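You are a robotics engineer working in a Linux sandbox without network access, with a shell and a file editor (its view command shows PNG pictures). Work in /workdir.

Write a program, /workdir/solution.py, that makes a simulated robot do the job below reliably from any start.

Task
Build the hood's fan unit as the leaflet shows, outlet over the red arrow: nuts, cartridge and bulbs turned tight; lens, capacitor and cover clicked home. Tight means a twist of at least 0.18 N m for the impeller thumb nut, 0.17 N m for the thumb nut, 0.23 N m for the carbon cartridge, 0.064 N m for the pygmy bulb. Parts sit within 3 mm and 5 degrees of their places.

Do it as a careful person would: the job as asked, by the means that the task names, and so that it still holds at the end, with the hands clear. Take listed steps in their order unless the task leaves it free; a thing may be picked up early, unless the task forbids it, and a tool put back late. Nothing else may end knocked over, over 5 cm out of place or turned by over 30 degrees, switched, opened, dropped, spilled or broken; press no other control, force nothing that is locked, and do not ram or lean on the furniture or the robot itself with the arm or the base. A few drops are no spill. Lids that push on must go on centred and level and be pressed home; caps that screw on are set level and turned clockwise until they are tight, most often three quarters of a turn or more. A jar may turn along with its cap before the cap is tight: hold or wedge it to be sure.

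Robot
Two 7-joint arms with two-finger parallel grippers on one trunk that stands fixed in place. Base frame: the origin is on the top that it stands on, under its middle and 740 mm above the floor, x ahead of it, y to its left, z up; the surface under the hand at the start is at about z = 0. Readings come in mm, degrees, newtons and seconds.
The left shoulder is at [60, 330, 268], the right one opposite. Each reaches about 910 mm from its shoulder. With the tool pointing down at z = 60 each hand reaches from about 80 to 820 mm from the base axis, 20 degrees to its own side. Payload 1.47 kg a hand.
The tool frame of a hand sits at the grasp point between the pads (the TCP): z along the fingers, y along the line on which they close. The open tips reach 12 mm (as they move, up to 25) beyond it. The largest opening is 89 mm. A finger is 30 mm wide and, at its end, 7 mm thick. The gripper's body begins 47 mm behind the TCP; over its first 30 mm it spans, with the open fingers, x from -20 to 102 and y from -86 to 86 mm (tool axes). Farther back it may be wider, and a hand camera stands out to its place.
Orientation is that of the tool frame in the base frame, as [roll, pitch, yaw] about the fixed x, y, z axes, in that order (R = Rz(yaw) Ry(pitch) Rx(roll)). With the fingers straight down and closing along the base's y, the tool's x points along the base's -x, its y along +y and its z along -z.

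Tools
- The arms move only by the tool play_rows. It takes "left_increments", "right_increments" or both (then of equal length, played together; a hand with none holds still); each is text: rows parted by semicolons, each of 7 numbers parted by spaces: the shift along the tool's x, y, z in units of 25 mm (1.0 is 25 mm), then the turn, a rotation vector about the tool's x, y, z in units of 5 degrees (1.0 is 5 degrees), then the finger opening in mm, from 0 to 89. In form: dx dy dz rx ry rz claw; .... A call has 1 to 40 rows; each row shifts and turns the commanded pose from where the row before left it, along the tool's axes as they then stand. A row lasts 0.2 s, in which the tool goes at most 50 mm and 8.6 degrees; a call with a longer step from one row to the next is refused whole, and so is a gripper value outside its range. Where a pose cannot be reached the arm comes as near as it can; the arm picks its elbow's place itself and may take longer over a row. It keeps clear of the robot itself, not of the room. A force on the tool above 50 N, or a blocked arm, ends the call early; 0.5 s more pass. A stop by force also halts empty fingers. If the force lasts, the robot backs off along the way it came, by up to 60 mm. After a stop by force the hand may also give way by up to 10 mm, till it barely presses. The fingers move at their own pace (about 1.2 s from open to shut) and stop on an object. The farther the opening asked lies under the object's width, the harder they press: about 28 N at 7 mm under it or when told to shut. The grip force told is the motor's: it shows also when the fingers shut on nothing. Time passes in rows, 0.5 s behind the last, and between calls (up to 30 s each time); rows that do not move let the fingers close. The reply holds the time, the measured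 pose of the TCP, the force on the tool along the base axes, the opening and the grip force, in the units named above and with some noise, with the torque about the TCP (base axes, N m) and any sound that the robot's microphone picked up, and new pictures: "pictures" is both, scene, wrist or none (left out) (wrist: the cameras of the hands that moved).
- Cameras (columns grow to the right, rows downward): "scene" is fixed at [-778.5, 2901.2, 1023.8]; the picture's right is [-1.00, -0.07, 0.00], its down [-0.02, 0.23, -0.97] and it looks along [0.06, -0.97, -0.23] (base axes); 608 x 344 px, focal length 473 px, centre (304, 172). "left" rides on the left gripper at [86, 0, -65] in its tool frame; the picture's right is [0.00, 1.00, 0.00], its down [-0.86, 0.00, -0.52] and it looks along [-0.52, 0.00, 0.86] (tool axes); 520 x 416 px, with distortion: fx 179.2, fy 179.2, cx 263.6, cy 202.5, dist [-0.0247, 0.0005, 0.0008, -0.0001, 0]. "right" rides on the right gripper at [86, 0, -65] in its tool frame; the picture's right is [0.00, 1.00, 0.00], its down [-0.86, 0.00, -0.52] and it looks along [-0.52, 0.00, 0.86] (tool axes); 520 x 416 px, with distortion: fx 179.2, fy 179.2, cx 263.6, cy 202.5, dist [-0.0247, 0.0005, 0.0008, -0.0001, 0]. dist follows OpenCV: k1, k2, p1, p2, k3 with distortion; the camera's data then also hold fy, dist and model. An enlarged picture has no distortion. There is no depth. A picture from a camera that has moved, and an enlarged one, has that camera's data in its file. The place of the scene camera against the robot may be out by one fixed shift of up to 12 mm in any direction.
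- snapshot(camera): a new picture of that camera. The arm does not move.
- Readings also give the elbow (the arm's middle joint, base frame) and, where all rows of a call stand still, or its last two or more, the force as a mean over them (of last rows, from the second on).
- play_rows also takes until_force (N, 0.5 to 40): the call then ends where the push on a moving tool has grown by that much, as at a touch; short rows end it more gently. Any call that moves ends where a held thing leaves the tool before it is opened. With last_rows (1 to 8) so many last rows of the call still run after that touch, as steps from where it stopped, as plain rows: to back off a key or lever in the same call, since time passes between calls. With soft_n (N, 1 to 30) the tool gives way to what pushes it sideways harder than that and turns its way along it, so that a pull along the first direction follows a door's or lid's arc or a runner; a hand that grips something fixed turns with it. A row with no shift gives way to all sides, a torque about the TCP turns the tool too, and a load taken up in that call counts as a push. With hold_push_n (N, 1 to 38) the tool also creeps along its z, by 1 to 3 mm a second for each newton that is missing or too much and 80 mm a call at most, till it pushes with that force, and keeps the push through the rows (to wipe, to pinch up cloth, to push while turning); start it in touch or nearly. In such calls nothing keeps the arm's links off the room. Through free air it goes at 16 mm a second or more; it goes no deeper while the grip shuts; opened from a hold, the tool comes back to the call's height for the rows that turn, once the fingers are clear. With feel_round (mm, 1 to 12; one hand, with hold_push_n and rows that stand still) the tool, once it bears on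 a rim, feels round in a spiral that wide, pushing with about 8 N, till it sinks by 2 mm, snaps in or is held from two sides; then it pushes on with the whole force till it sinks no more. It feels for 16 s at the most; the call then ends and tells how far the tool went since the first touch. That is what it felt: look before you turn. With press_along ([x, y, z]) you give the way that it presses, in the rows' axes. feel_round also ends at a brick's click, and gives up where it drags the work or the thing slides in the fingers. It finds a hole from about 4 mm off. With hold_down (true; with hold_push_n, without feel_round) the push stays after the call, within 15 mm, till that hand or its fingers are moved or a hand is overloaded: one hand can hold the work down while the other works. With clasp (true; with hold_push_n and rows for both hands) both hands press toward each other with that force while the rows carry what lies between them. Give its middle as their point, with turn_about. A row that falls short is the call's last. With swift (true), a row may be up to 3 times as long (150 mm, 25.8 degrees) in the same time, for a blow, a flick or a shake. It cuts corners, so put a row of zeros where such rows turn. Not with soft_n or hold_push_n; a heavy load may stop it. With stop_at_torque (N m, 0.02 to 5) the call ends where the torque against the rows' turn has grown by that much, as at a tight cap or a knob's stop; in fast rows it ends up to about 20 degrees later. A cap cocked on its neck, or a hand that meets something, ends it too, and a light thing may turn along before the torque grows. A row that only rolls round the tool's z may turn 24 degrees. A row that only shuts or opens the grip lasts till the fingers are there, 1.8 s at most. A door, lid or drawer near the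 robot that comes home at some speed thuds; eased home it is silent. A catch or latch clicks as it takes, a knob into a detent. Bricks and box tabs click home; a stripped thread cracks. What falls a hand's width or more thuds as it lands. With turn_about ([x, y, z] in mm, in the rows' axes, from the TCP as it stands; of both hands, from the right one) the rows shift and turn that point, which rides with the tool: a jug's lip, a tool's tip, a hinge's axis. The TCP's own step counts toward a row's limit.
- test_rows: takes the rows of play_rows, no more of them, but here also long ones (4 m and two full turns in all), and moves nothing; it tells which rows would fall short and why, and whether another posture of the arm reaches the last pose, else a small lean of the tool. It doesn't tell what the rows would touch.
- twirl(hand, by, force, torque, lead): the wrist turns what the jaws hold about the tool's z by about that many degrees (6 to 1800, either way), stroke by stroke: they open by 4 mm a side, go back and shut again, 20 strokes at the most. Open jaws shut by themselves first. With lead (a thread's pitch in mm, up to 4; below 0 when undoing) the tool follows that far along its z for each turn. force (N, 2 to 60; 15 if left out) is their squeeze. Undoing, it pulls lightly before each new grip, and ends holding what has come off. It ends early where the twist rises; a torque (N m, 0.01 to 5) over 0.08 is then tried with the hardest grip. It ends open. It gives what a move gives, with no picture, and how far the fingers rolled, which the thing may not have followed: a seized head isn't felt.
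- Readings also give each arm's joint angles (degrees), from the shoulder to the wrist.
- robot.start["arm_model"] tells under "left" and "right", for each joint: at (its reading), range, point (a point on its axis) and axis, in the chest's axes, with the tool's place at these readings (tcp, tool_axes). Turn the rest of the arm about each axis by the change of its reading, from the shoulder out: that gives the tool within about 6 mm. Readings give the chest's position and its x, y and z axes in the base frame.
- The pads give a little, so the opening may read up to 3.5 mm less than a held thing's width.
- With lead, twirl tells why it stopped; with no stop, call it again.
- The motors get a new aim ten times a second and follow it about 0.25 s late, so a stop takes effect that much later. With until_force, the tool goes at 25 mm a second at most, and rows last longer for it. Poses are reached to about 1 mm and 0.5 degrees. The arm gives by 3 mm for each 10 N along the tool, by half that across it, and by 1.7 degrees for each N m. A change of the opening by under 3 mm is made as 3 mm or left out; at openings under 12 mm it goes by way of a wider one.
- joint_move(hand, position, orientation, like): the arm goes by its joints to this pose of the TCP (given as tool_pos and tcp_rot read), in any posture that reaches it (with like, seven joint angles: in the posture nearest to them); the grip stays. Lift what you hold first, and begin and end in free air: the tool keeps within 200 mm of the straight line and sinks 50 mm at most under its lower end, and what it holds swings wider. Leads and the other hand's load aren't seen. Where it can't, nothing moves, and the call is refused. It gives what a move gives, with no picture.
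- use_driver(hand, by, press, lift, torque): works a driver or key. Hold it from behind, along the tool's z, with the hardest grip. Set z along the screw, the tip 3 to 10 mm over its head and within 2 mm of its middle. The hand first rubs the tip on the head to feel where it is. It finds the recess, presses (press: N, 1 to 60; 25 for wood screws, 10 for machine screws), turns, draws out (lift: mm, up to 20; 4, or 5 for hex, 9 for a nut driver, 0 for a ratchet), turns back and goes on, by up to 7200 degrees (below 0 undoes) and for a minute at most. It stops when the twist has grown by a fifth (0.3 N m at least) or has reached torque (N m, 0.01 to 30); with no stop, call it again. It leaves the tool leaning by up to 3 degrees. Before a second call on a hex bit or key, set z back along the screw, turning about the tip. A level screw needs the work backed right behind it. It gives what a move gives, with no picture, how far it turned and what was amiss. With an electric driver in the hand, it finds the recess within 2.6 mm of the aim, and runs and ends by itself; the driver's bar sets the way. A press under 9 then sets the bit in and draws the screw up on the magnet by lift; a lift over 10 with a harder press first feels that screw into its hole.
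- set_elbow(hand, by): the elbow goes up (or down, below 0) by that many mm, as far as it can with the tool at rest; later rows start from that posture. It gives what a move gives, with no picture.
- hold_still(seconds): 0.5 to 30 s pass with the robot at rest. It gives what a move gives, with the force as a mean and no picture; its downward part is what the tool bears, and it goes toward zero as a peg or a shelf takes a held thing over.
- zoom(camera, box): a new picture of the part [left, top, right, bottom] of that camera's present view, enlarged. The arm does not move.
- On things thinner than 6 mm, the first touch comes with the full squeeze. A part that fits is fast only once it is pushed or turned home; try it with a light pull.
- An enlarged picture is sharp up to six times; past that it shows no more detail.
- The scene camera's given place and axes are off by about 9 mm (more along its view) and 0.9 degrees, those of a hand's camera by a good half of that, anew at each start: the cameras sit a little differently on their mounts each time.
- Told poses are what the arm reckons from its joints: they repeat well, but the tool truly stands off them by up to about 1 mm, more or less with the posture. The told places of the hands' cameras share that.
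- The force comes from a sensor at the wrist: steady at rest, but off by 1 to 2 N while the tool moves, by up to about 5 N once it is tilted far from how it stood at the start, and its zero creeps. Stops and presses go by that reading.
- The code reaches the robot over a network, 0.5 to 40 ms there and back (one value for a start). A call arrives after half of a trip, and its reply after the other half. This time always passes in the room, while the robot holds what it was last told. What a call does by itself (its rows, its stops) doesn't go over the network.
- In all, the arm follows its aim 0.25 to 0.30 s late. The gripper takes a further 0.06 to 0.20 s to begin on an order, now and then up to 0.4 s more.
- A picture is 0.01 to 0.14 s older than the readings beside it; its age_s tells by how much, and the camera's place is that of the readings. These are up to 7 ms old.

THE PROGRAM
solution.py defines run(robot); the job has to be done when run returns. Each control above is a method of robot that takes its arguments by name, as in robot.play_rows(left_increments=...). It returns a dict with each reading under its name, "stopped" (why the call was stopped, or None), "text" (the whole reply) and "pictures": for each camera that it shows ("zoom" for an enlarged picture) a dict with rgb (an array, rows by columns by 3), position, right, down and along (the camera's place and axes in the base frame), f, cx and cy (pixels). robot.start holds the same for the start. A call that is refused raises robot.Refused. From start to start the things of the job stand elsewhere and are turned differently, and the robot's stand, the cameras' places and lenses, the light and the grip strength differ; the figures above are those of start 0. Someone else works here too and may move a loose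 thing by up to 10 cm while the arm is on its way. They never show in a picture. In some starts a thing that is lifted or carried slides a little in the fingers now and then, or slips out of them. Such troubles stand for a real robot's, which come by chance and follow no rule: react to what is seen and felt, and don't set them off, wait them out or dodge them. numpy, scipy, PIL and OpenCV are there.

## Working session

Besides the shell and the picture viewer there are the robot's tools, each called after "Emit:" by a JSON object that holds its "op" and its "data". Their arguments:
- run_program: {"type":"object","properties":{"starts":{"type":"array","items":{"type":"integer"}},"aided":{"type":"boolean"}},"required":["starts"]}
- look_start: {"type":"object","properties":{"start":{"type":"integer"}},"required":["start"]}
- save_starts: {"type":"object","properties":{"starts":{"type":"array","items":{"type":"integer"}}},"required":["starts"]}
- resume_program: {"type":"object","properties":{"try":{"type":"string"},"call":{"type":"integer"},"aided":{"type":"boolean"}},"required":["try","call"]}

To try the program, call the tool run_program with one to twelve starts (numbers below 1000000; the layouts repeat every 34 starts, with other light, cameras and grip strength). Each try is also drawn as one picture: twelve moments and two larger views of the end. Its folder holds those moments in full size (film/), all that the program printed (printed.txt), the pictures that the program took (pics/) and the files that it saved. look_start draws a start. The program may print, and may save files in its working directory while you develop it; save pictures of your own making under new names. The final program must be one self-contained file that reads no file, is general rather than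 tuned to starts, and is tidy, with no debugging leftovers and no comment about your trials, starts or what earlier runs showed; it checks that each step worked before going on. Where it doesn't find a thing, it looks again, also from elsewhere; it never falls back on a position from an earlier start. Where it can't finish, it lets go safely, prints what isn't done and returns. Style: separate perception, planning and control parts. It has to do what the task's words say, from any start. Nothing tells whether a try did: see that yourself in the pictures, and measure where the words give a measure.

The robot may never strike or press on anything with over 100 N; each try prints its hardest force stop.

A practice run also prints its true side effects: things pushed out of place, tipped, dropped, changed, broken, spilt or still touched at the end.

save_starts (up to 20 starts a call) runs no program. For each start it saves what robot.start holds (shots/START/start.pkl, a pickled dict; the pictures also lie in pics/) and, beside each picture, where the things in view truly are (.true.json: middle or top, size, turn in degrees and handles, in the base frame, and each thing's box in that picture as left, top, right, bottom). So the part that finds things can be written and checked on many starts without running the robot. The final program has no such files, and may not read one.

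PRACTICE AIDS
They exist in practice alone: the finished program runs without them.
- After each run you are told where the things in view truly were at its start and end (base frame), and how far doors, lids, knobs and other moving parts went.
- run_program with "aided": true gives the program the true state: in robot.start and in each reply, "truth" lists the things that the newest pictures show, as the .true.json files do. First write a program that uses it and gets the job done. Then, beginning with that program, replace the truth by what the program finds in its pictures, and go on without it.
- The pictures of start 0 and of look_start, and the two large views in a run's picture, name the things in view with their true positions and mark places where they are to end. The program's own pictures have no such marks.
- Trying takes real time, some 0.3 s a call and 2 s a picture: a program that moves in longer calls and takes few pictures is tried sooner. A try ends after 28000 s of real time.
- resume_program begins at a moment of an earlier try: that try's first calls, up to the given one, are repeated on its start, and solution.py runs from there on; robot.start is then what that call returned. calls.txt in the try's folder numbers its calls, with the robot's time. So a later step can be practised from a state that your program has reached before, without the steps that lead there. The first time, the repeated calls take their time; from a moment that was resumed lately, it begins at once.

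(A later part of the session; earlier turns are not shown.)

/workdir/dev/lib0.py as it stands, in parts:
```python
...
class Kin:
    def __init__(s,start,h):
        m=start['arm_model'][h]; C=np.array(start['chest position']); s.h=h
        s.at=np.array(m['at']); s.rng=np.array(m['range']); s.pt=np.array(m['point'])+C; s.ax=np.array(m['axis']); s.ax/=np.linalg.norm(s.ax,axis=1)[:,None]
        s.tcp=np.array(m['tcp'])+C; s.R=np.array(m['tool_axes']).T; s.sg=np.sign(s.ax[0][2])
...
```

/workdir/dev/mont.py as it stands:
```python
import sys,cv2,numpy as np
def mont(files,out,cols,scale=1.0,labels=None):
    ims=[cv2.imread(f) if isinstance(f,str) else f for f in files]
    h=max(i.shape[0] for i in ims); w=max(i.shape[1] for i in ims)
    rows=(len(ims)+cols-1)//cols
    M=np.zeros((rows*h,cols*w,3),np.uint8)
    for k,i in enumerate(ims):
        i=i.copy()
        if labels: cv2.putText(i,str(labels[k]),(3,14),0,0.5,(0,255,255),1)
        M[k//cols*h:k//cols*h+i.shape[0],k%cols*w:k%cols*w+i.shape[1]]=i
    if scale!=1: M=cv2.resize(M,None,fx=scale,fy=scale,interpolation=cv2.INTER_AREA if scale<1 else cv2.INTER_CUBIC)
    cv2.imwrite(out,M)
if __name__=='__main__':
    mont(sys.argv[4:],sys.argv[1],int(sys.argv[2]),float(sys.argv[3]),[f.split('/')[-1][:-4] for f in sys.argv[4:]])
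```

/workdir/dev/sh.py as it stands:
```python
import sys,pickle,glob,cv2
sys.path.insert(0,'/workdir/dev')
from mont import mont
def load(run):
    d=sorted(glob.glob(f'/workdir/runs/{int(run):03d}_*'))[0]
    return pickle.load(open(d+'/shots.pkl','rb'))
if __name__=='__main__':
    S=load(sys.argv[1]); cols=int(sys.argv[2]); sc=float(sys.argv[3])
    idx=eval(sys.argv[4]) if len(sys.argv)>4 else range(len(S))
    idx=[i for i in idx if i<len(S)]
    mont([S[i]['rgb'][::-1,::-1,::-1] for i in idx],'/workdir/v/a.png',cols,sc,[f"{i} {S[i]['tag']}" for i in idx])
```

Emit:
{"op": "run_program", "data": {"starts": [0,1], "aided": true}}

```text
start 0: the program ran to its end; ended at 84 s after 51 calls; force stops 0; side effects: none; picture: runs/006_start0/film.png
truly, at the start (base frame, mm): fan plate middle [321.0, 269.0, 60.0], turned 1.0 degrees; rubber grommet middle [245.0, 531.0, 5.0], turned 72.0 degrees; rubber grommet middle [222.0, 667.0, 5.0], turned -94.0 degrees; rubber grommet middle [376.0, 815.0, 5.0], turned -57.0 degrees; fan motor middle [322.0, 507.0, 30.0], turned 9.0 degrees; impeller middle [127.0, 575.0, 18.0], turned -86.0 degrees; fan housing middle [524.0, 665.0, 45.0], turned -110.0 degrees; fan guard middle [304.0, 10.0, 11.0], turned -90.0 degrees; impeller thumb nut middle [258.0, 585.0, 14.0], turned -91.0 degrees; thumb nut middle [272.0, -199.0, 9.0], turned 161.0 degrees; carbon cartridge middle [467.0, 43.0, 20.0], turned -88.0 degrees; pygmy bulb middle [538.0, 344.0, 33.0], turned -100.0 degrees; pygmy bulb middle [427.0, 454.0, 13.0], turned 0.0 degrees; lamp lens middle [483.0, -139.0, 25.0], turned -114.0 degrees; capacitor middle [629.0, 2.0, 12.0], turned 85.0 degrees; terminal cover middle [527.0, 212.0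, 11.0], turned 155.0 degrees
truly, at the end (base frame, mm): fan plate middle [321.0, 269.0, 60.0], turned 1.0 degrees; rubber grommet middle [245.0, 531.0, 5.0], turned 72.0 degrees; rubber grommet middle [222.0, 667.0, 5.0], turned -94.0 degrees; rubber grommet middle [376.0, 815.0, 5.0], turned -57.0 degrees; fan motor middle [322.0, 507.0, 30.0], turned 9.0 degrees; impeller middle [127.0, 575.0, 18.0], turned -86.0 degrees; fan housing middle [524.0, 665.0, 45.0], turned -110.0 degrees; fan guard middle [304.0, 10.0, 11.0], turned -90.0 degrees; impeller thumb nut middle [258.0, 585.0, 14.0], turned -91.0 degrees; carbon cartridge middle [467.0, 43.0, 20.0], turned -88.0 degrees; pygmy bulb middle [538.0, 344.0, 33.0], turned -100.0 degrees; pygmy bulb middle [427.0, 454.0, 13.0], turned 0.0 degrees; lamp lens middle [483.0, -139.0, 25.0], turned -114.0 degrees; capacitor middle [629.0, 2.0, 12.0], turned 85.0 degrees; terminal cover middle [527.0, 212.0, 11.0], turned 155.0 degrees; leaflet middle [673.0, 270.0, 133.0], turned -90.0 degrees
 134.2, -4.8, 41.7, -164.4] None [] real 2.0
25 fan housing left t 41.3 [461.3, 740.4, 224.2] [-179.9, 9.2, 130.0] F [-0.1, 0.1, -0.2] T [-0.02, -0.02, -0.01] w 88.8 0.1 q [-50.2, 21.5, 1.4, 89.6, 9.1, 70.7, 77.9] None [] real 5.8
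27 pygmy bulb left t 45.9 [426.6, 540.9, 228.4] [-179.7, -0.2, -89.9] F [0.0, 0.5, 0.0] T [-0.07, 0.0, 0.0] w 88.8 0.0 q [-31.4, -8.8, 1.3, 126.5, 0.6, 62.2, -120.3] None [] real 4.1
29 pygmy bulb left t 47.4 [426.9, 368.8, 176.7] [-179.9, 9.0, -90.0] F [0.2, 0.2, -0.3] T [-0.03, 0.03, 0.01] w 88.8 0.0 q [-1.1, -15.9, -0.2, 142.6, -11.3, 53.5, -84.6] None [] real 1.4
32 fan guard right t 51.6 [304.0, -76.1, 246.2] [-180.0, 0.2, 89.8] F [0.4, 0.1, 0.1] T [-0.01, 0.06, 0.01] w 88.8 0.0 q [44.9, -23.5, 1.1, 136.8, 0.3, 66.8, -43.9] None [] real 2.5
34 fan guard right t 55.5 [303.6, -88.8, 166.6] [-179.8, 14.0, -90.1] F [0.1, 0.1, -0.3] T [0.0, 0.01, 0.01] w 88.8 0.0 q [36.7, -26.9, 3.0, 156.0, 17.7, 43.1, 117.5] None [] real 3.4
36 carbon cartridge right t 59.7 [466.7, -43.1, 254.6] [-180.0, 0.0, 90.0] F [0.1, 0.3, -0.2] T [-0.05, 0.01, 0.0] w 88.8 0.1 q [35.9, 4.4, -0.7, 107.3, 0.1, 68.3, -54.8] None [] real 3.6
38 carbon cartridge right t 63.4 [467.2, -69.3, 166.9] [179.9, 18.9, -90.1] F [-0.1, 0.0, 0.1] T [0.0, -0.03, -0.01] w 88.8 0.1 q [32.2, 1.8, -5.4, 128.6, 25.1, 43.6, 99.5] None [] real 3.2
40 thumb nut right t 67.0 [228.8, -274.1, 203.6] [-179.7, -0.1, 59.9] F [0.0, 0.1, -0.2] T [-0.01, 0.0, 0.0] w 88.8 0.0 q [18.7, -66.6, -0.6, 166.4, -0.2, 80.4, -41.4] None [] real 3.1
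42 thumb nut right t 69.5 [320.1, -283.2, 142.9] [179.9, 19.3, -60.2] F [-0.2, -0.4, 0.1] T [0.06, -0.05, -0.02] w 88.8 0.0 q [-2.6, -26.4, 0.2, 156.5, 18.5, 62.0, 47.3] None [] real 2.2
44 lamp lens right t 72.6 [483.6, -224.9, 260.6] [180.0, 0.0, 90.2] F [-0.3, 0.0, -0.3] T [-0.01, -0.06, 0.0] w 88.8 0.1 q [16.3, -7.5, -2.3, 119.7, -0.3, 67.8, -76.1] None [] real 3.1
46 lamp lens right t 77.1 [442.9, -229.5, 181.0] [180.0, 13.8, -114.0] F [-0.1, 0.2, 0.1] T [-0.04, -0.02, -0.01] w 88.8 0.1 q [9.8, -15.8, -0.1, 144.0, 16.2, 45.3, 113.0] None [] real 3.8
48 lamp lens right t 80.6 [517.3, -60.8, 188.7] [-180.0, 8.8, 66.3] F [-0.2, -0.3, -0.3] T [0.04, -0.03, 0.0] w 88.8 0.1 q [29.9, 19.2, 3.0, 97.5, -6.2, 70.8, -31.1] None [] real 3.2
50 capacitor right t 84.3 [614.7, -81.8, 176.2] [-180.0, 9.0, -100.0] F [-0.1, 0.4, -0.6] T [-0.05, -0.02, 0.0] w 88.8 0.1 q [22.2, 25.5, -0.7, 93.1, 9.5, 57.1, 116.7] None [] real 3.2
end 1798176219.6922178 93.94245409965515

start 1: the program ran to its end; ended at 27 s after 37 calls; force stops 0; side effects: none; picture: runs/006_start1/film.png
truly, at the start (base frame, mm): fan plate middle [337.0, -220.0, 60.0], turned -91.0 degrees; rubber grommet middle [285.0, 229.0, 5.0], turned 49.0 degrees; rubber grommet middle [191.0, -14.0, 5.0], turned 149.0 degrees; rubber grommet middle [274.0, 281.0, 5.0], turned -23.0 degrees; fan motor middle [328.0, -8.0, 30.0], turned -89.0 degrees; impeller middle [287.0, 136.0, 18.0], turned -83.0 degrees; fan housing middle [474.0, 75.0, 45.0], turned -90.0 degrees; fan guard middle [302.0, -493.0, 11.0], turned -91.0 degrees; thumb nut middle [299.0, -684.0, 9.0], turned -148.0 degrees; carbon cartridge middle [474.0, -468.0, 20.0], turned -163.0 degrees; pygmy bulb middle [524.0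, -197.0, 13.0], turned 13.0 degrees; pygmy bulb middle [606.0, 30.0, 13.0], turned 12.0 degrees; lamp lens middle [657.0, -587.0, 25.0], turned -143.0 degrees; capacitor middle [516.0, -349.0, 12.0], turned 64.0 degrees; terminal cover middle [527.0, -274.0, 11.0], turned -105.0 degrees; bulb holder middle [521.0, -120.0, 10.0], turned -90.0 degrees
truly, at the end (base frame, mm): fan plate middle [337.0, -220.0, 60.0], turned -91.0 degrees; rubber grommet middle [285.0, 229.0, 5.0], turned 49.0 degrees; rubber grommet middle [274.0, 281.0, 5.0], turned -23.0 degrees; fan motor middle [328.0, -8.0, 30.0], turned -89.0 degrees; impeller middle [287.0, 136.0, 18.0], turned -83.0 degrees; fan housing middle [474.0, 75.0, 45.0], turned -90.0 degrees; fan guard middle [302.0, -493.0, 11.0], turned -91.0 degrees; thumb nut middle [299.0, -684.0, 9.0], turned -148.0 degrees; carbon cartridge middle [474.0, -468.0, 20.0], turned -163.0 degrees; pygmy bulb middle [524.0, -197.0, 13.0], turned 13.0 degrees; pygmy bulb middle [606.0, 30.0, 13.0], turned 12.0 degrees; lamp lens middle [657.0, -587.0, 25.0], turned -143.0 degrees; capacitor middle [516.0, -349.0, 12.0], turned 64.0 degrees; terminal cover middle [527.0, -274.0, 11.0], turned -105.0 degrees; bulb holder middle [521.0, -120.0, 10.0], turned -90.0 degrees; leaflet middle [673.0, -230.0, 133.0], turned -90.0 degrees
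begin 1798176124.2849157
1  left t 2.2 [299.7, 560.0, 329.9] [-179.9, 0.1, -59.9] F [0.3, 0.0, 0.0] T [-0.01, 0.03, -0.01] w 88.7 0.1 q [-44.4, -28.6, 0.5, 127.1, 0.2, 81.4, -103.9] None [] real 2.1
2  right t 7.8 [300.2, -559.7, 329.8] [179.9, 0.1, 59.9] F [0.2, -0.1, 0.0] T [0.02, 0.04, 0.01] w 88.7 0.1 q [-43.9, -28.6, 0.2, 127.1, 0.0, 81.4, -103.7] None [] real 4.7
3 plate right t 13.0 [337.2, -134.0, 264.6] [-179.9, -0.3, -90.0] F [0.2, 0.0, 0.0] T [0.0, 0.03, 0.01] w 88.7 0.2 q [36.3, -26.7, -0.7, 136.3, -0.7, 70.5, 125.9] None [] real 4.6
10 plate right t 18.0 [337.2, -305.9, 264.6] [180.0, -0.2, 89.8] F [0.2, 0.0, 0.0] T [0.0, 0.03, 0.0] w 88.7 0.0 q [6.1, -40.1, -1.0, 145.2, -0.5, 74.9, -84.3] None [] real 4.0
17 plate right t 20.0 [278.1, -118.1, 201.9] [-179.9, 9.2, 119.9] F [0.2, -0.3, 0.2] T [0.05, 0.03, 0.0] w 88.7 0.0 q [48.9, -28.9, 1.0, 148.1, -9.0, 64.4, -65.9] None [] real 1.4
24 plate right t 24.1 [297.0, -330.1, 202.4] [179.9, 9.0, -110.0] F [0.5, -0.1, -0.6] T [0.01, 0.06, 0.01] w 88.7 0.1 q [-8.5, -51.5, 0.4, 162.0, 9.9, 68.1, 98.2] None [] real 3.4
31 plate right t 26.7 [436.5, -219.7, 211.7] [179.9, 4.2, -0.1] F [-0.2, 0.1, 0.0] T [-0.03, -0.03, 0.01] w 88.7 0.0 q [14.8, -10.6, 0.9, 130.3, 1.3, 64.4, 15.2] None [] real 2.0
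end 1798176165.5327835 41.24786877632141
```

```bash
cd /workdir; ls runs; grep -h -E '^(begin|end)' runs/*/printed.txt
```

```text
002_start1
004_start0
005_start0
006_start0
006_start1
begin 1798176125.7497642
end 1798176219.6922178 93.94245409965515
begin 1798176124.2849157
end 1798176165.5327835 41.24786877632141
```

```bash
cd /workdir; python3 dev/sh.py 6 4 0.95 'range(12)'; cp v/a.png v/b.png; python3 dev/sh.py 6 4 0.95 'range(12,24)'
```

```text
(no output)
```

View /workdir/v/b.png

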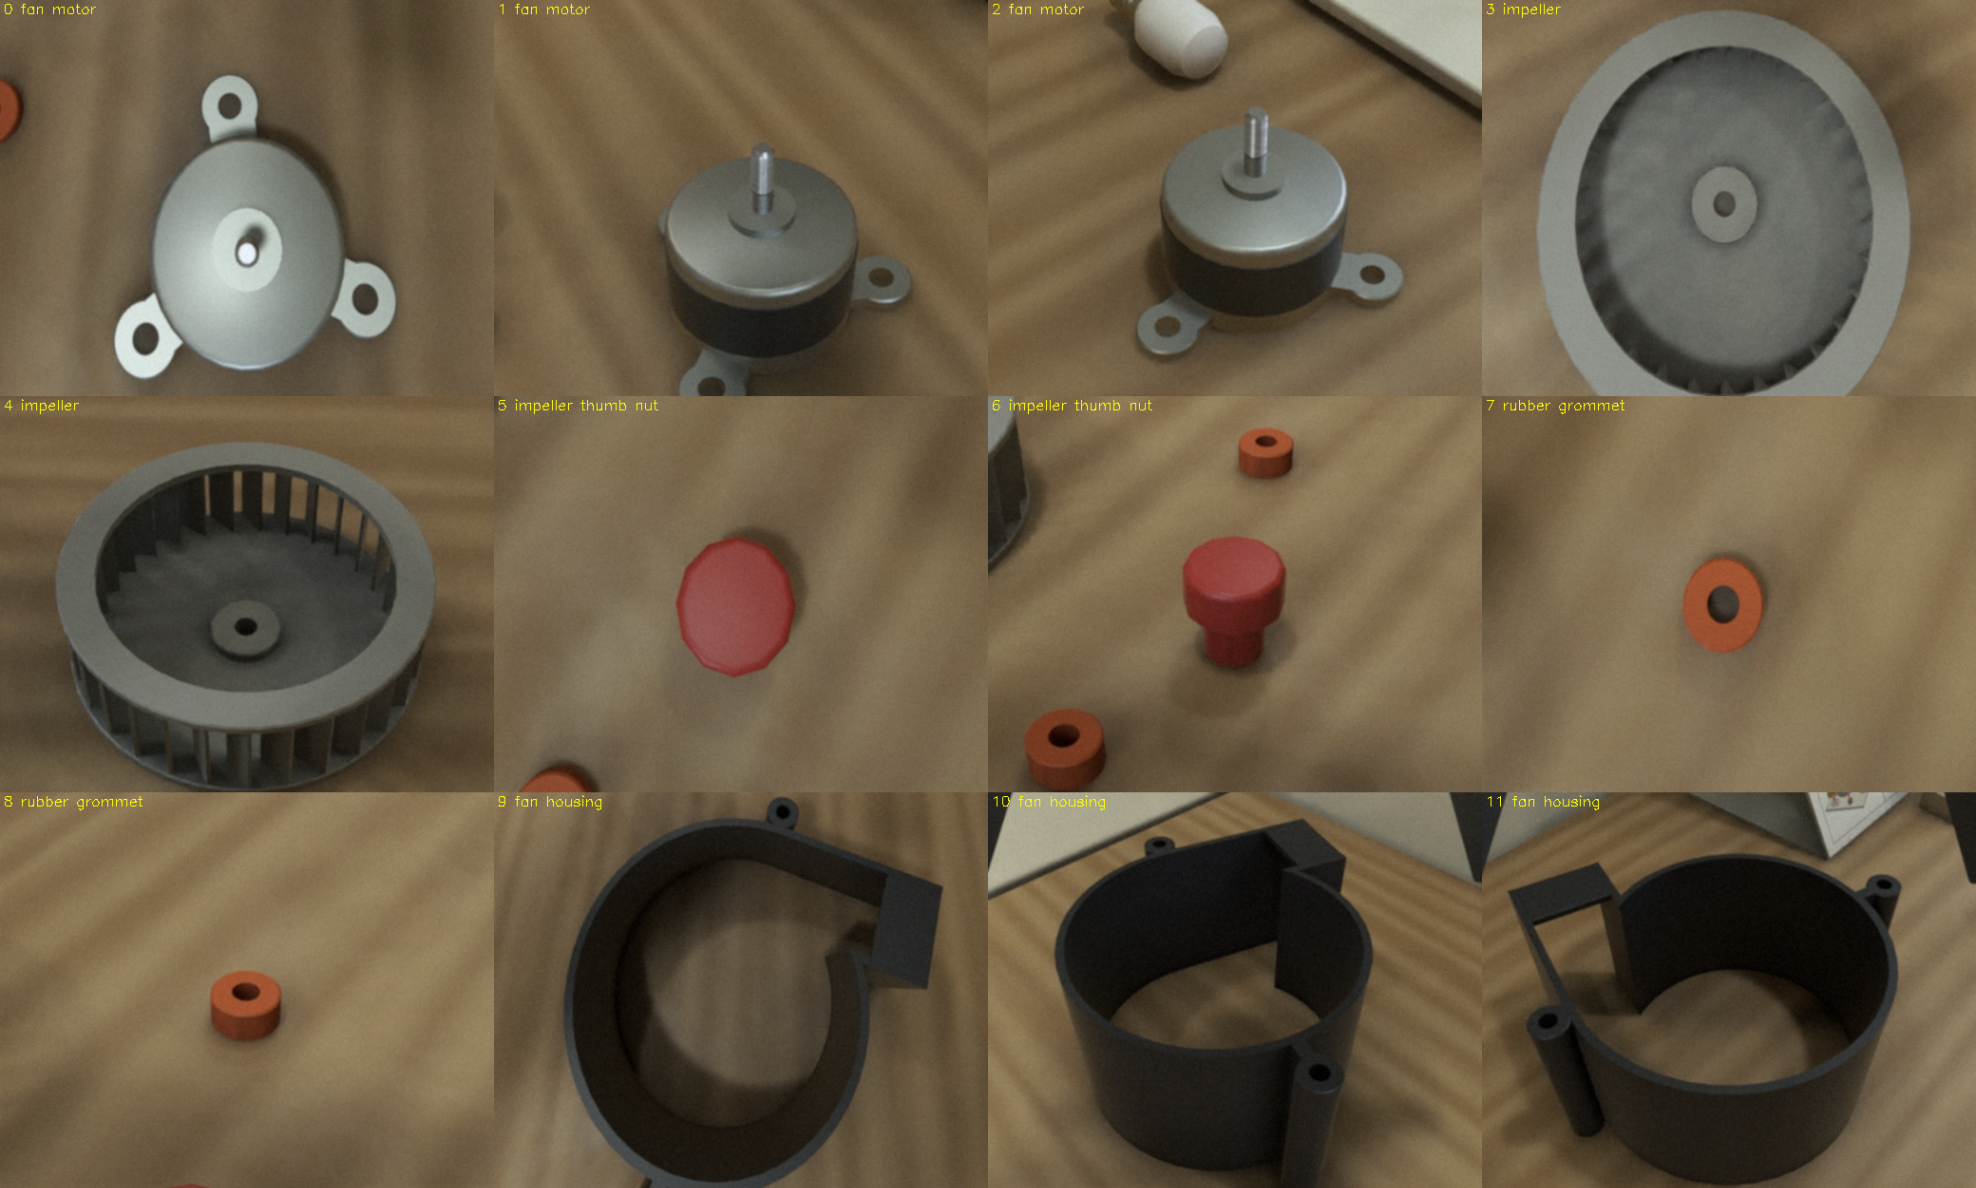

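View /workdir/v/a.png

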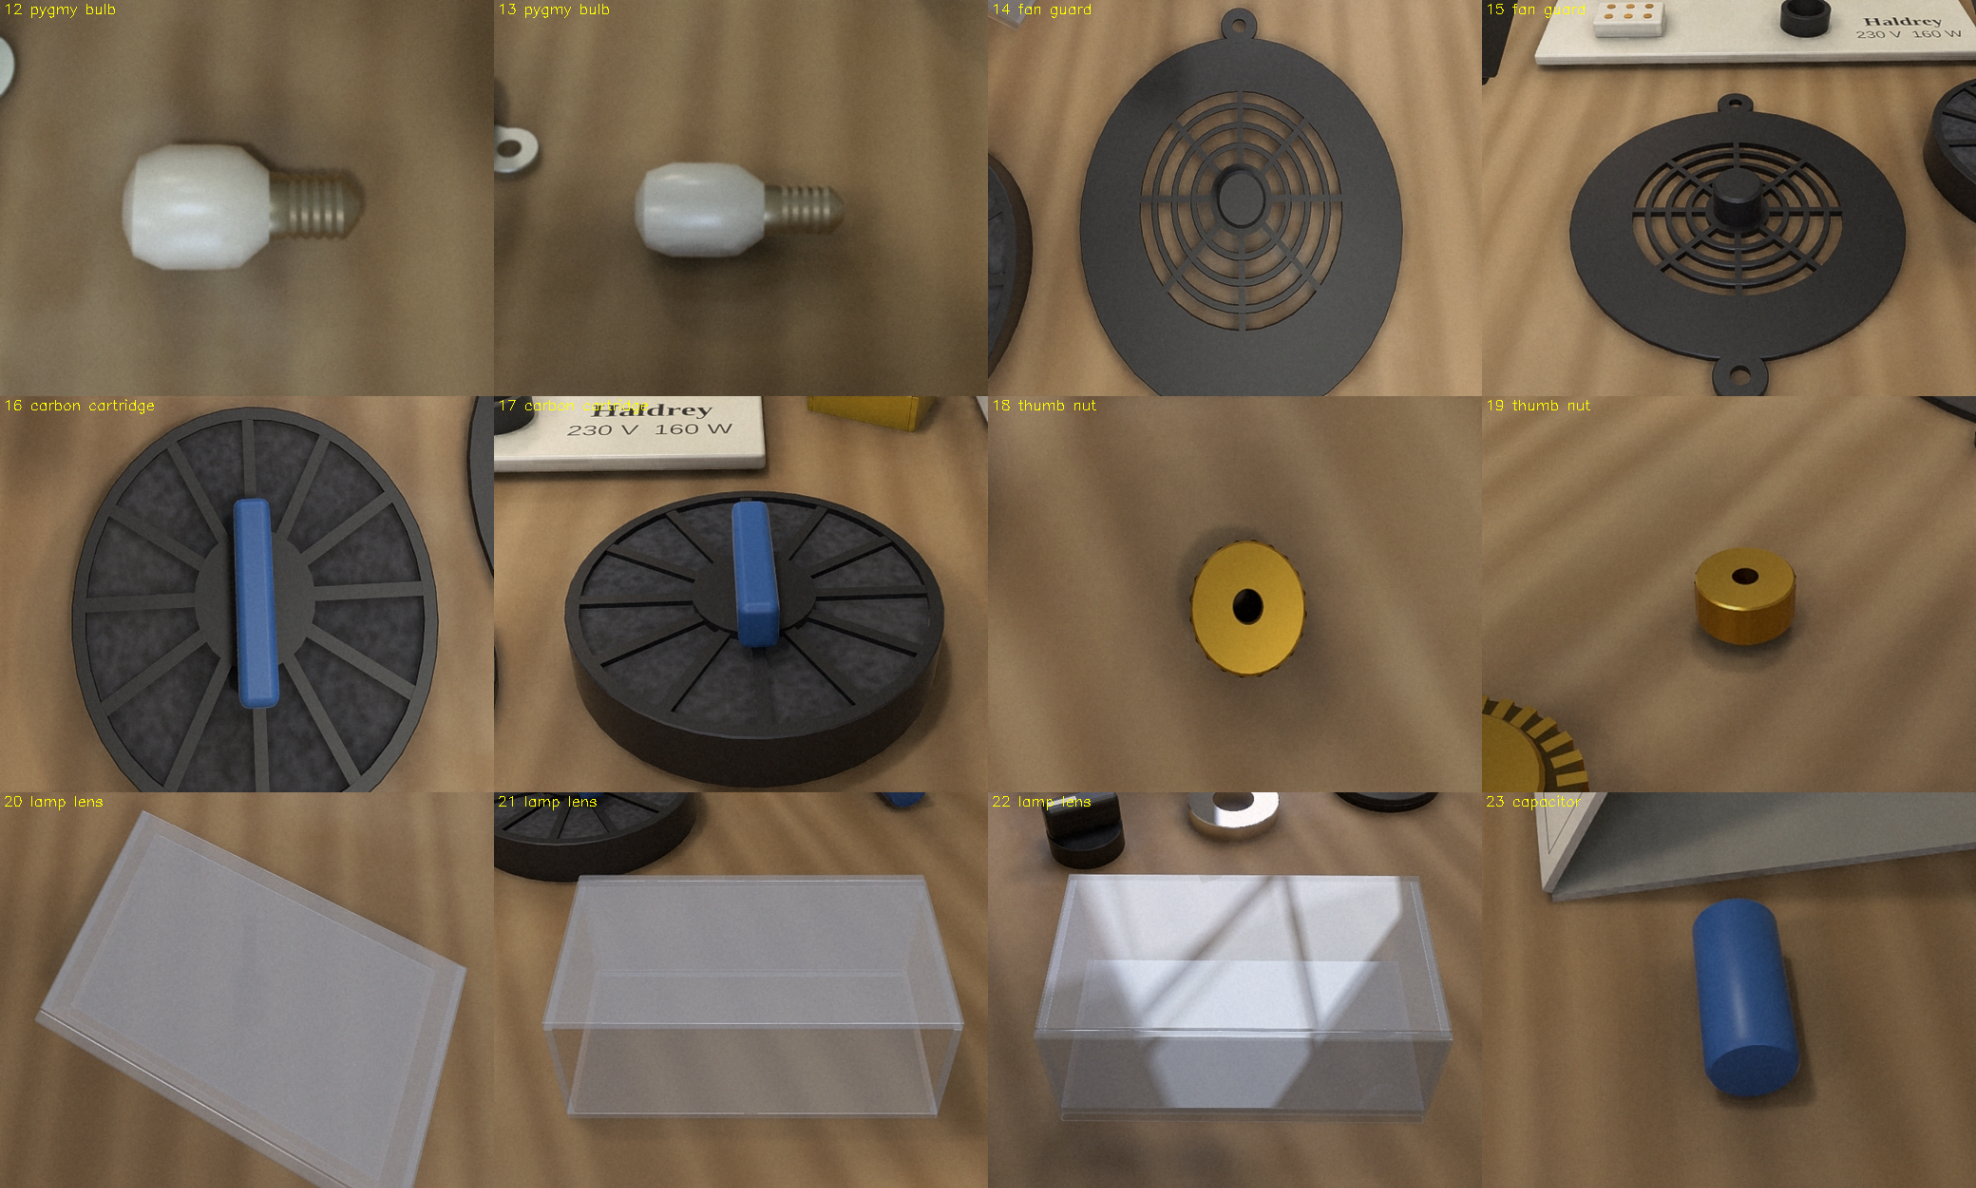

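```bash
cd /workdir; sed -i "s/d=sorted(glob.glob(f'\/workdir\/runs\/{int(run):03d}_\*'))\[0\]/run=str(run); d=sorted(glob.glob(f'\/workdir\/runs\/{int(run.split(\"_\")[0]):03d}_'+('start'+run.split('_')[1] if '_' in run else '*')))[0]/" dev/sh.py; python3 dev/sh.py 6_1 4 0.95 '[0,1,2,3,4,5,12,13,14,15,16,18]'
```

```text
(no output)
```

View /workdir/v/a.png

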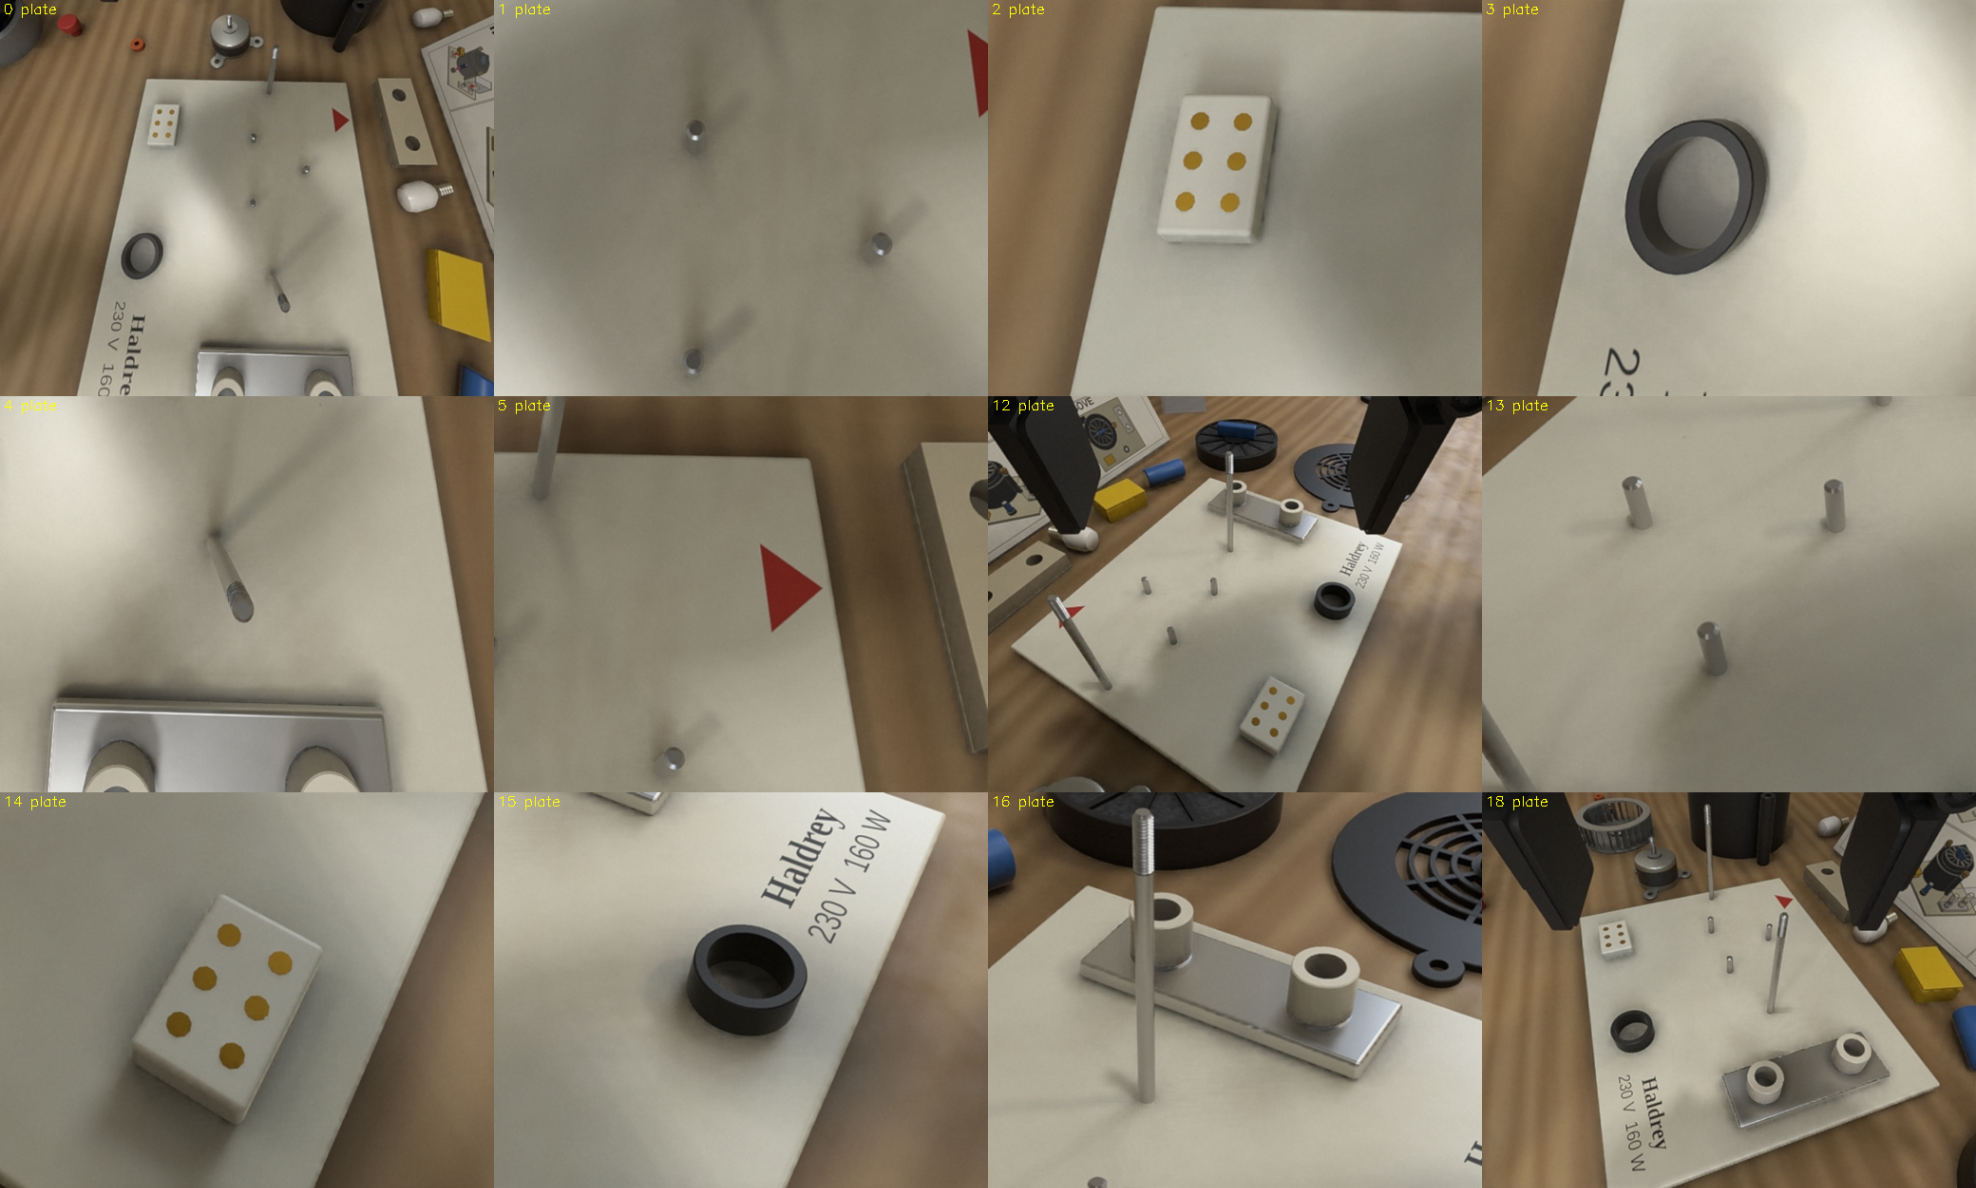

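```bash
cd /workdir; mkdir -p src; cat > src/a_geometry.py <<'E'
import itertools

import cv2
import numpy as np
from scipy import ndimage
from scipy.spatial.transform import Rotation

# =============================================================================
# Geometry: poses (4 x 4 matrices; mm and degrees) and solids
# =============================================================================

X, Y, Z = np.eye(3)


def unit(v):
    v = np.asarray(v, float)
    return v / np.maximum(np.linalg.norm(v, axis=-1, keepdims=True), 1e-12)


def wrap(angle, period=360.0):
    return (angle + period / 2) % period - period / 2


def pose(position=(0, 0, 0), rotation=None):
    result = np.eye(4)
    result[:3, 3] = position
    if rotation is not None:
        result[:3, :3] = rotation
    return result


def shift(x=0.0, y=0.0, z=0.0):
    return pose((x, y, z))


def turn(axis, angle):
    """The pose turned by `angle` about `axis` through the origin."""
    x, y, z = unit(axis)
    k = np.array([[0, -z, y], [z, 0, -x], [-y, x, 0]])
    a = np.radians(angle)
    return pose(rotation=np.eye(3) + np.sin(a) * k + (1 - np.cos(a)) * k @ k)


def twist(vector):
    """The pose for a shift (first three numbers) and a rotation vector (last three)."""
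    result = turn(vector[3:], np.linalg.norm(vector[3:]))
    result[:3, 3] = vector[:3]
    return result


def rotation_vector(frame):
    return Rotation.from_matrix(frame[:3, :3]).as_rotvec(degrees=True)


def inverse(frame):
    return pose(-frame[:3, :3].T @ frame[:3, 3], frame[:3, :3].T)


def apply(frame, points):
    return np.asarray(points, float) @ frame[:3, :3].T + frame[:3, 3]


def heading(vector):
    return np.degrees(np.arctan2(vector[1], vector[0]))


def angle_between(a, b):
    return np.degrees(np.arccos(np.clip(unit(a) @ unit(b), -1, 1)))


def polar(radius, angle):
    return radius * np.cos(np.radians(angle)), radius * np.sin(np.radians(angle))


def sample_count(length):
    return int(np.clip(length / 1.5, 3, 90))


def line(a, b):
    """Points and tangents along a straight edge."""
    a, b = np.array(a, float), np.array(b, float)
    n = sample_count(np.linalg.norm(b - a))
    return a + (np.arange(n)[:, None] + 0.5) / n * (b - a), np.tile(unit(b - a), (n, 1))


def circle(x, y, z, radius, span=(0, 360)):
    """Points and tangents along a level circle or arc."""
    n = sample_count(max(np.radians(span[1] - span[0]) * radius, 24))
    a = np.radians(span[0] + (np.arange(n) + 0.5) / n * (span[1] - span[0]))
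    points = np.stack([x + radius * np.cos(a), y + radius * np.sin(a), np.full(n, z)], 1)
    return points, np.stack([-np.sin(a), np.cos(a), np.zeros(n)], 1)


def outline(corners):
    return [line(a, b) for a, b in zip(corners, [*corners[1:], corners[0]])]


def prism_distance(across, along):
    return np.hypot(np.maximum(across, 0), np.maximum(along, 0)) + np.minimum(np.maximum(across, along), 0)


class Round:
    """An upright cylinder, cone or tube, or a sector of one.

    `rims` names the rims that show as edges: top, bottom, and the same for the bore in capitals.
    """

    def __init__(self, radius, z0, z1, at=(0, 0), bore=0.0, top=None, span=(0, 360), rims="tbT"):
        self.radius, self.z0, self.z1, self.at = radius, z0, z1, np.array(at, float)
        self.bore, self.top, self.span, self.rims = bore, radius if top is None else top, span, rims

    def distance(self, points):
        dx, dy, z = points[..., 0] - self.at[0], points[..., 1] - self.at[1], points[..., 2]
        r = np.hypot(dx, dy)
        slope = (self.top - self.radius) / (self.z1 - self.z0)
        across = (r - self.radius - slope * (np.clip(z, self.z0, self.z1) - self.z0)) / np.hypot(1, slope)
        if self.bore:
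            across = np.maximum(across, self.bore - r)
        if self.span != (0, 360):
            off = np.abs(wrap(np.degrees(np.arctan2(dy, dx)) - np.mean(self.span))) - np.ptp(self.span) / 2
            across = np.maximum(across, r * np.sin(np.radians(np.clip(off, -90, 90))))
        return prism_distance(across, np.maximum(self.z0 - z, z - self.z1))

    def edges(self, eye):
        rims = {"t": (self.z1, self.top), "b": (self.z0, self.radius),
                "T": (self.z1, self.bore), "B": (self.z0, self.bore)}
        found = [circle(*self.at, *rims[key], self.span) for key in self.rims if rims[key][1]]
        slope = (self.top - self.radius) / (self.z1 - self.z0)
        ratio = (self.radius + slope * (eye[2] - self.z0)) / max(np.linalg.norm(eye[:2] - self.at), 1e-6)
        if abs(ratio) < 1 and self.z1 - self.z0 > 3.5:
            for side in (-1, 1):
                a = heading(eye[:2] - self.at) + side * np.degrees(np.arccos(ratio))
                if (a - self.span[0]) % 360 <= np.ptp(self.span):
                    found.append(line([*(self.at + polar(self.radius, a)), self.z0],
                                      [*(self.at + polar(self.top, a)), self.z1]))
        return found

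    def bounds(self):
        r = max(self.radius, self.top)
        return [*(self.at - r), self.z0], [*(self.at + r), self.z1]


class Block:
    """A box. `rims` names the edges that show: top, bottom and vertical."""

    def __init__(self, size, z0, z1, at=(0, 0), yaw=0.0, rims="tbv"):
        self.half = np.array([size[0], size[1], z1 - z0]) / 2
        self.frame = shift(*at, (z0 + z1) / 2) @ turn(Z, yaw)
        self.back, self.rims = inverse(self.frame), rims

    def distance(self, points):
        d = np.abs(apply(self.back, points)) - self.half
        return prism_distance(prism_distance(d[..., 0], d[..., 1]), d[..., 2])

    def corners(self, level):
        return apply(self.frame, np.array([[1, 1, level], [-1, 1, level], [-1, -1, level], [1, -1, level]]) * self.half)

    def edges(self, eye):
        top, bottom = self.corners(1), self.corners(-1)
        kinds = {"t": outline(top), "b": outline(bottom), "v": [line(a, b) for a, b in zip(top, bottom)]}
        return [edge for key in self.rims for edge in kinds[key]]

    def bounds(self):
        corners = np.r_[self.corners(1), self.corners(-1)]
        return corners.min(0), corners.max(0)


class Shape:
    """A union of solids, with flat marks on it. A clear shape hides nothing."""

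    def __init__(self, solids, marks=(), clear=False):
        self.solids, self.marks, self.clear = list(solids), list(marks), clear
        bounds = np.array([solid.bounds() for solid in self.solids])
        self.low, self.high = bounds[:, 0].min(0), bounds[:, 1].max(0)
        self.middle = (self.low + self.high) / 2
        self.reach = np.linalg.norm(self.high - self.low) / 2

    def distance(self, points):
        return np.min([solid.distance(points) for solid in self.solids], axis=0)

    def edges(self, eye):
        found = [edge for solid in self.solids for edge in solid.edges(eye)] + self.marks
        return np.concatenate([e[0] for e in found]), np.concatenate([e[1] for e in found])

    def hides(self, points, eye, margin=-0.15):
        """Whether the shape, grown by `margin`, stands between each point and the eye."""
        rays = unit(eye - points)
        nearest = np.einsum("ij,ij->i", self.middle - points, rays)
        miss = np.linalg.norm(points + rays * nearest[:, None] - self.middle, axis=1)
        along = np.maximum(nearest - self.reach - abs(margin), 0.5)
        end = np.minimum(nearest + self.reach + abs(margin), np.linalg.norm(eye - points, axis=1))
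        hidden = np.zeros(len(points), bool)
        live = np.flatnonzero((miss < self.reach + abs(margin)) & (along < end))
        for step in range(60):
            if not len(live):
                break
            gap = self.distance(points[live] + rays[live] * along[live, None]) - margin
            hidden[live[gap < 0]] = True
            along[live] += np.maximum(gap, 0.5 + 0.05 * step)
            live = live[(gap >= 0) & (along[live] < end[live])]
        return hidden
E
cat > dev/met.py <<'E'
import sys; sys.path[:0]=['/workdir/src','/workdir/dev']
import a_geometry as G
from a_geometry import *
from sh import load
from mont import mont
from scipy.optimize import least_squares
np.set_printoptions(precision=2,suppress=True,linewidth=200)
def campose(c):
    R=np.array([c['right'],c['down'],c['along']]).T; u,_,v=np.linalg.svd(R); return pose(c['position'],u@v)
def proj(c,C,P):
    q=apply(inverse(C),P); return q[...,:2]/q[...,2:]*c['f']+[c['cx']-.5,c['cy']-.5]
def ray(c,C,uv):
    d=np.r_[(np.array(uv)-[c['cx']-.5,c['cy']-.5])/c['f'],1]; return C[:3,:3]@d
def rect(c,C,F,z,half,res,ctr=(0,0),grid=10):
    g=np.arange(-half,half,res); xx,yy=np.meshgrid(g+ctr[0],-g+ctr[1])
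    uv=proj(c,C,apply(F,np.stack([xx,yy,xx*0+z],-1))).astype(np.float32)
    im=cv2.remap(c['rgb'][...,::-1],uv[...,0],uv[...,1],cv2.INTER_CUBIC).copy()
    im=(255*(im/255.)**0.7).astype(np.uint8)
    for v in range(-300,301,grid):
        i=int(round((v-ctr[0]+half)/res)); j=int(round((ctr[1]-v+half)/res))
        if 0<=i<len(g): im[::6,i]=(0,255,0); cv2.putText(im,str(v),(i-8,len(g)-4),0,0.35,(255,255,0),1)
        if 0<=j<len(g): im[j,::6]=(0,255,0); cv2.putText(im,str(v),(0,j+3),0,0.35,(255,255,0),1)
    return im
E
python3 - <<'E'
import sys; sys.path[:0]=['/workdir/src','/workdir/dev']
from met import *
S=load('6_1'); F=shift(337,-220)@turn(Z,-91)
for i in (0,6,12,18,24):
    c=S[i]; print(apply(inverse(pose(c['pose'][0],c['pose'][1])),c['position']),c['f'],c['cx'],c['cy'],c['rgb'].shape)
mont([rect(S[i],campose(S[i]),F,6,170,0.45,grid=20) for i in (0,6,18,24)],'/workdir/v/a.png',2)
E
```

```text
[ 86.84  -0.11 -65.35] 303.3 259.0 363.8 (417, 520, 3)
[ 86.03   0.1  -64.9 ] 302.9 260.4 363.3 (417, 520, 3)
[ 85.85   0.14 -64.96] 365.3 259.1 210.1 (417, 520, 3)
[ 86.37  -0.25 -64.71] 365.5 260.1 210.1 (417, 520, 3)
[ 86.28   0.65 -64.89] 365.7 259.7 210.5 (417, 520, 3)
```

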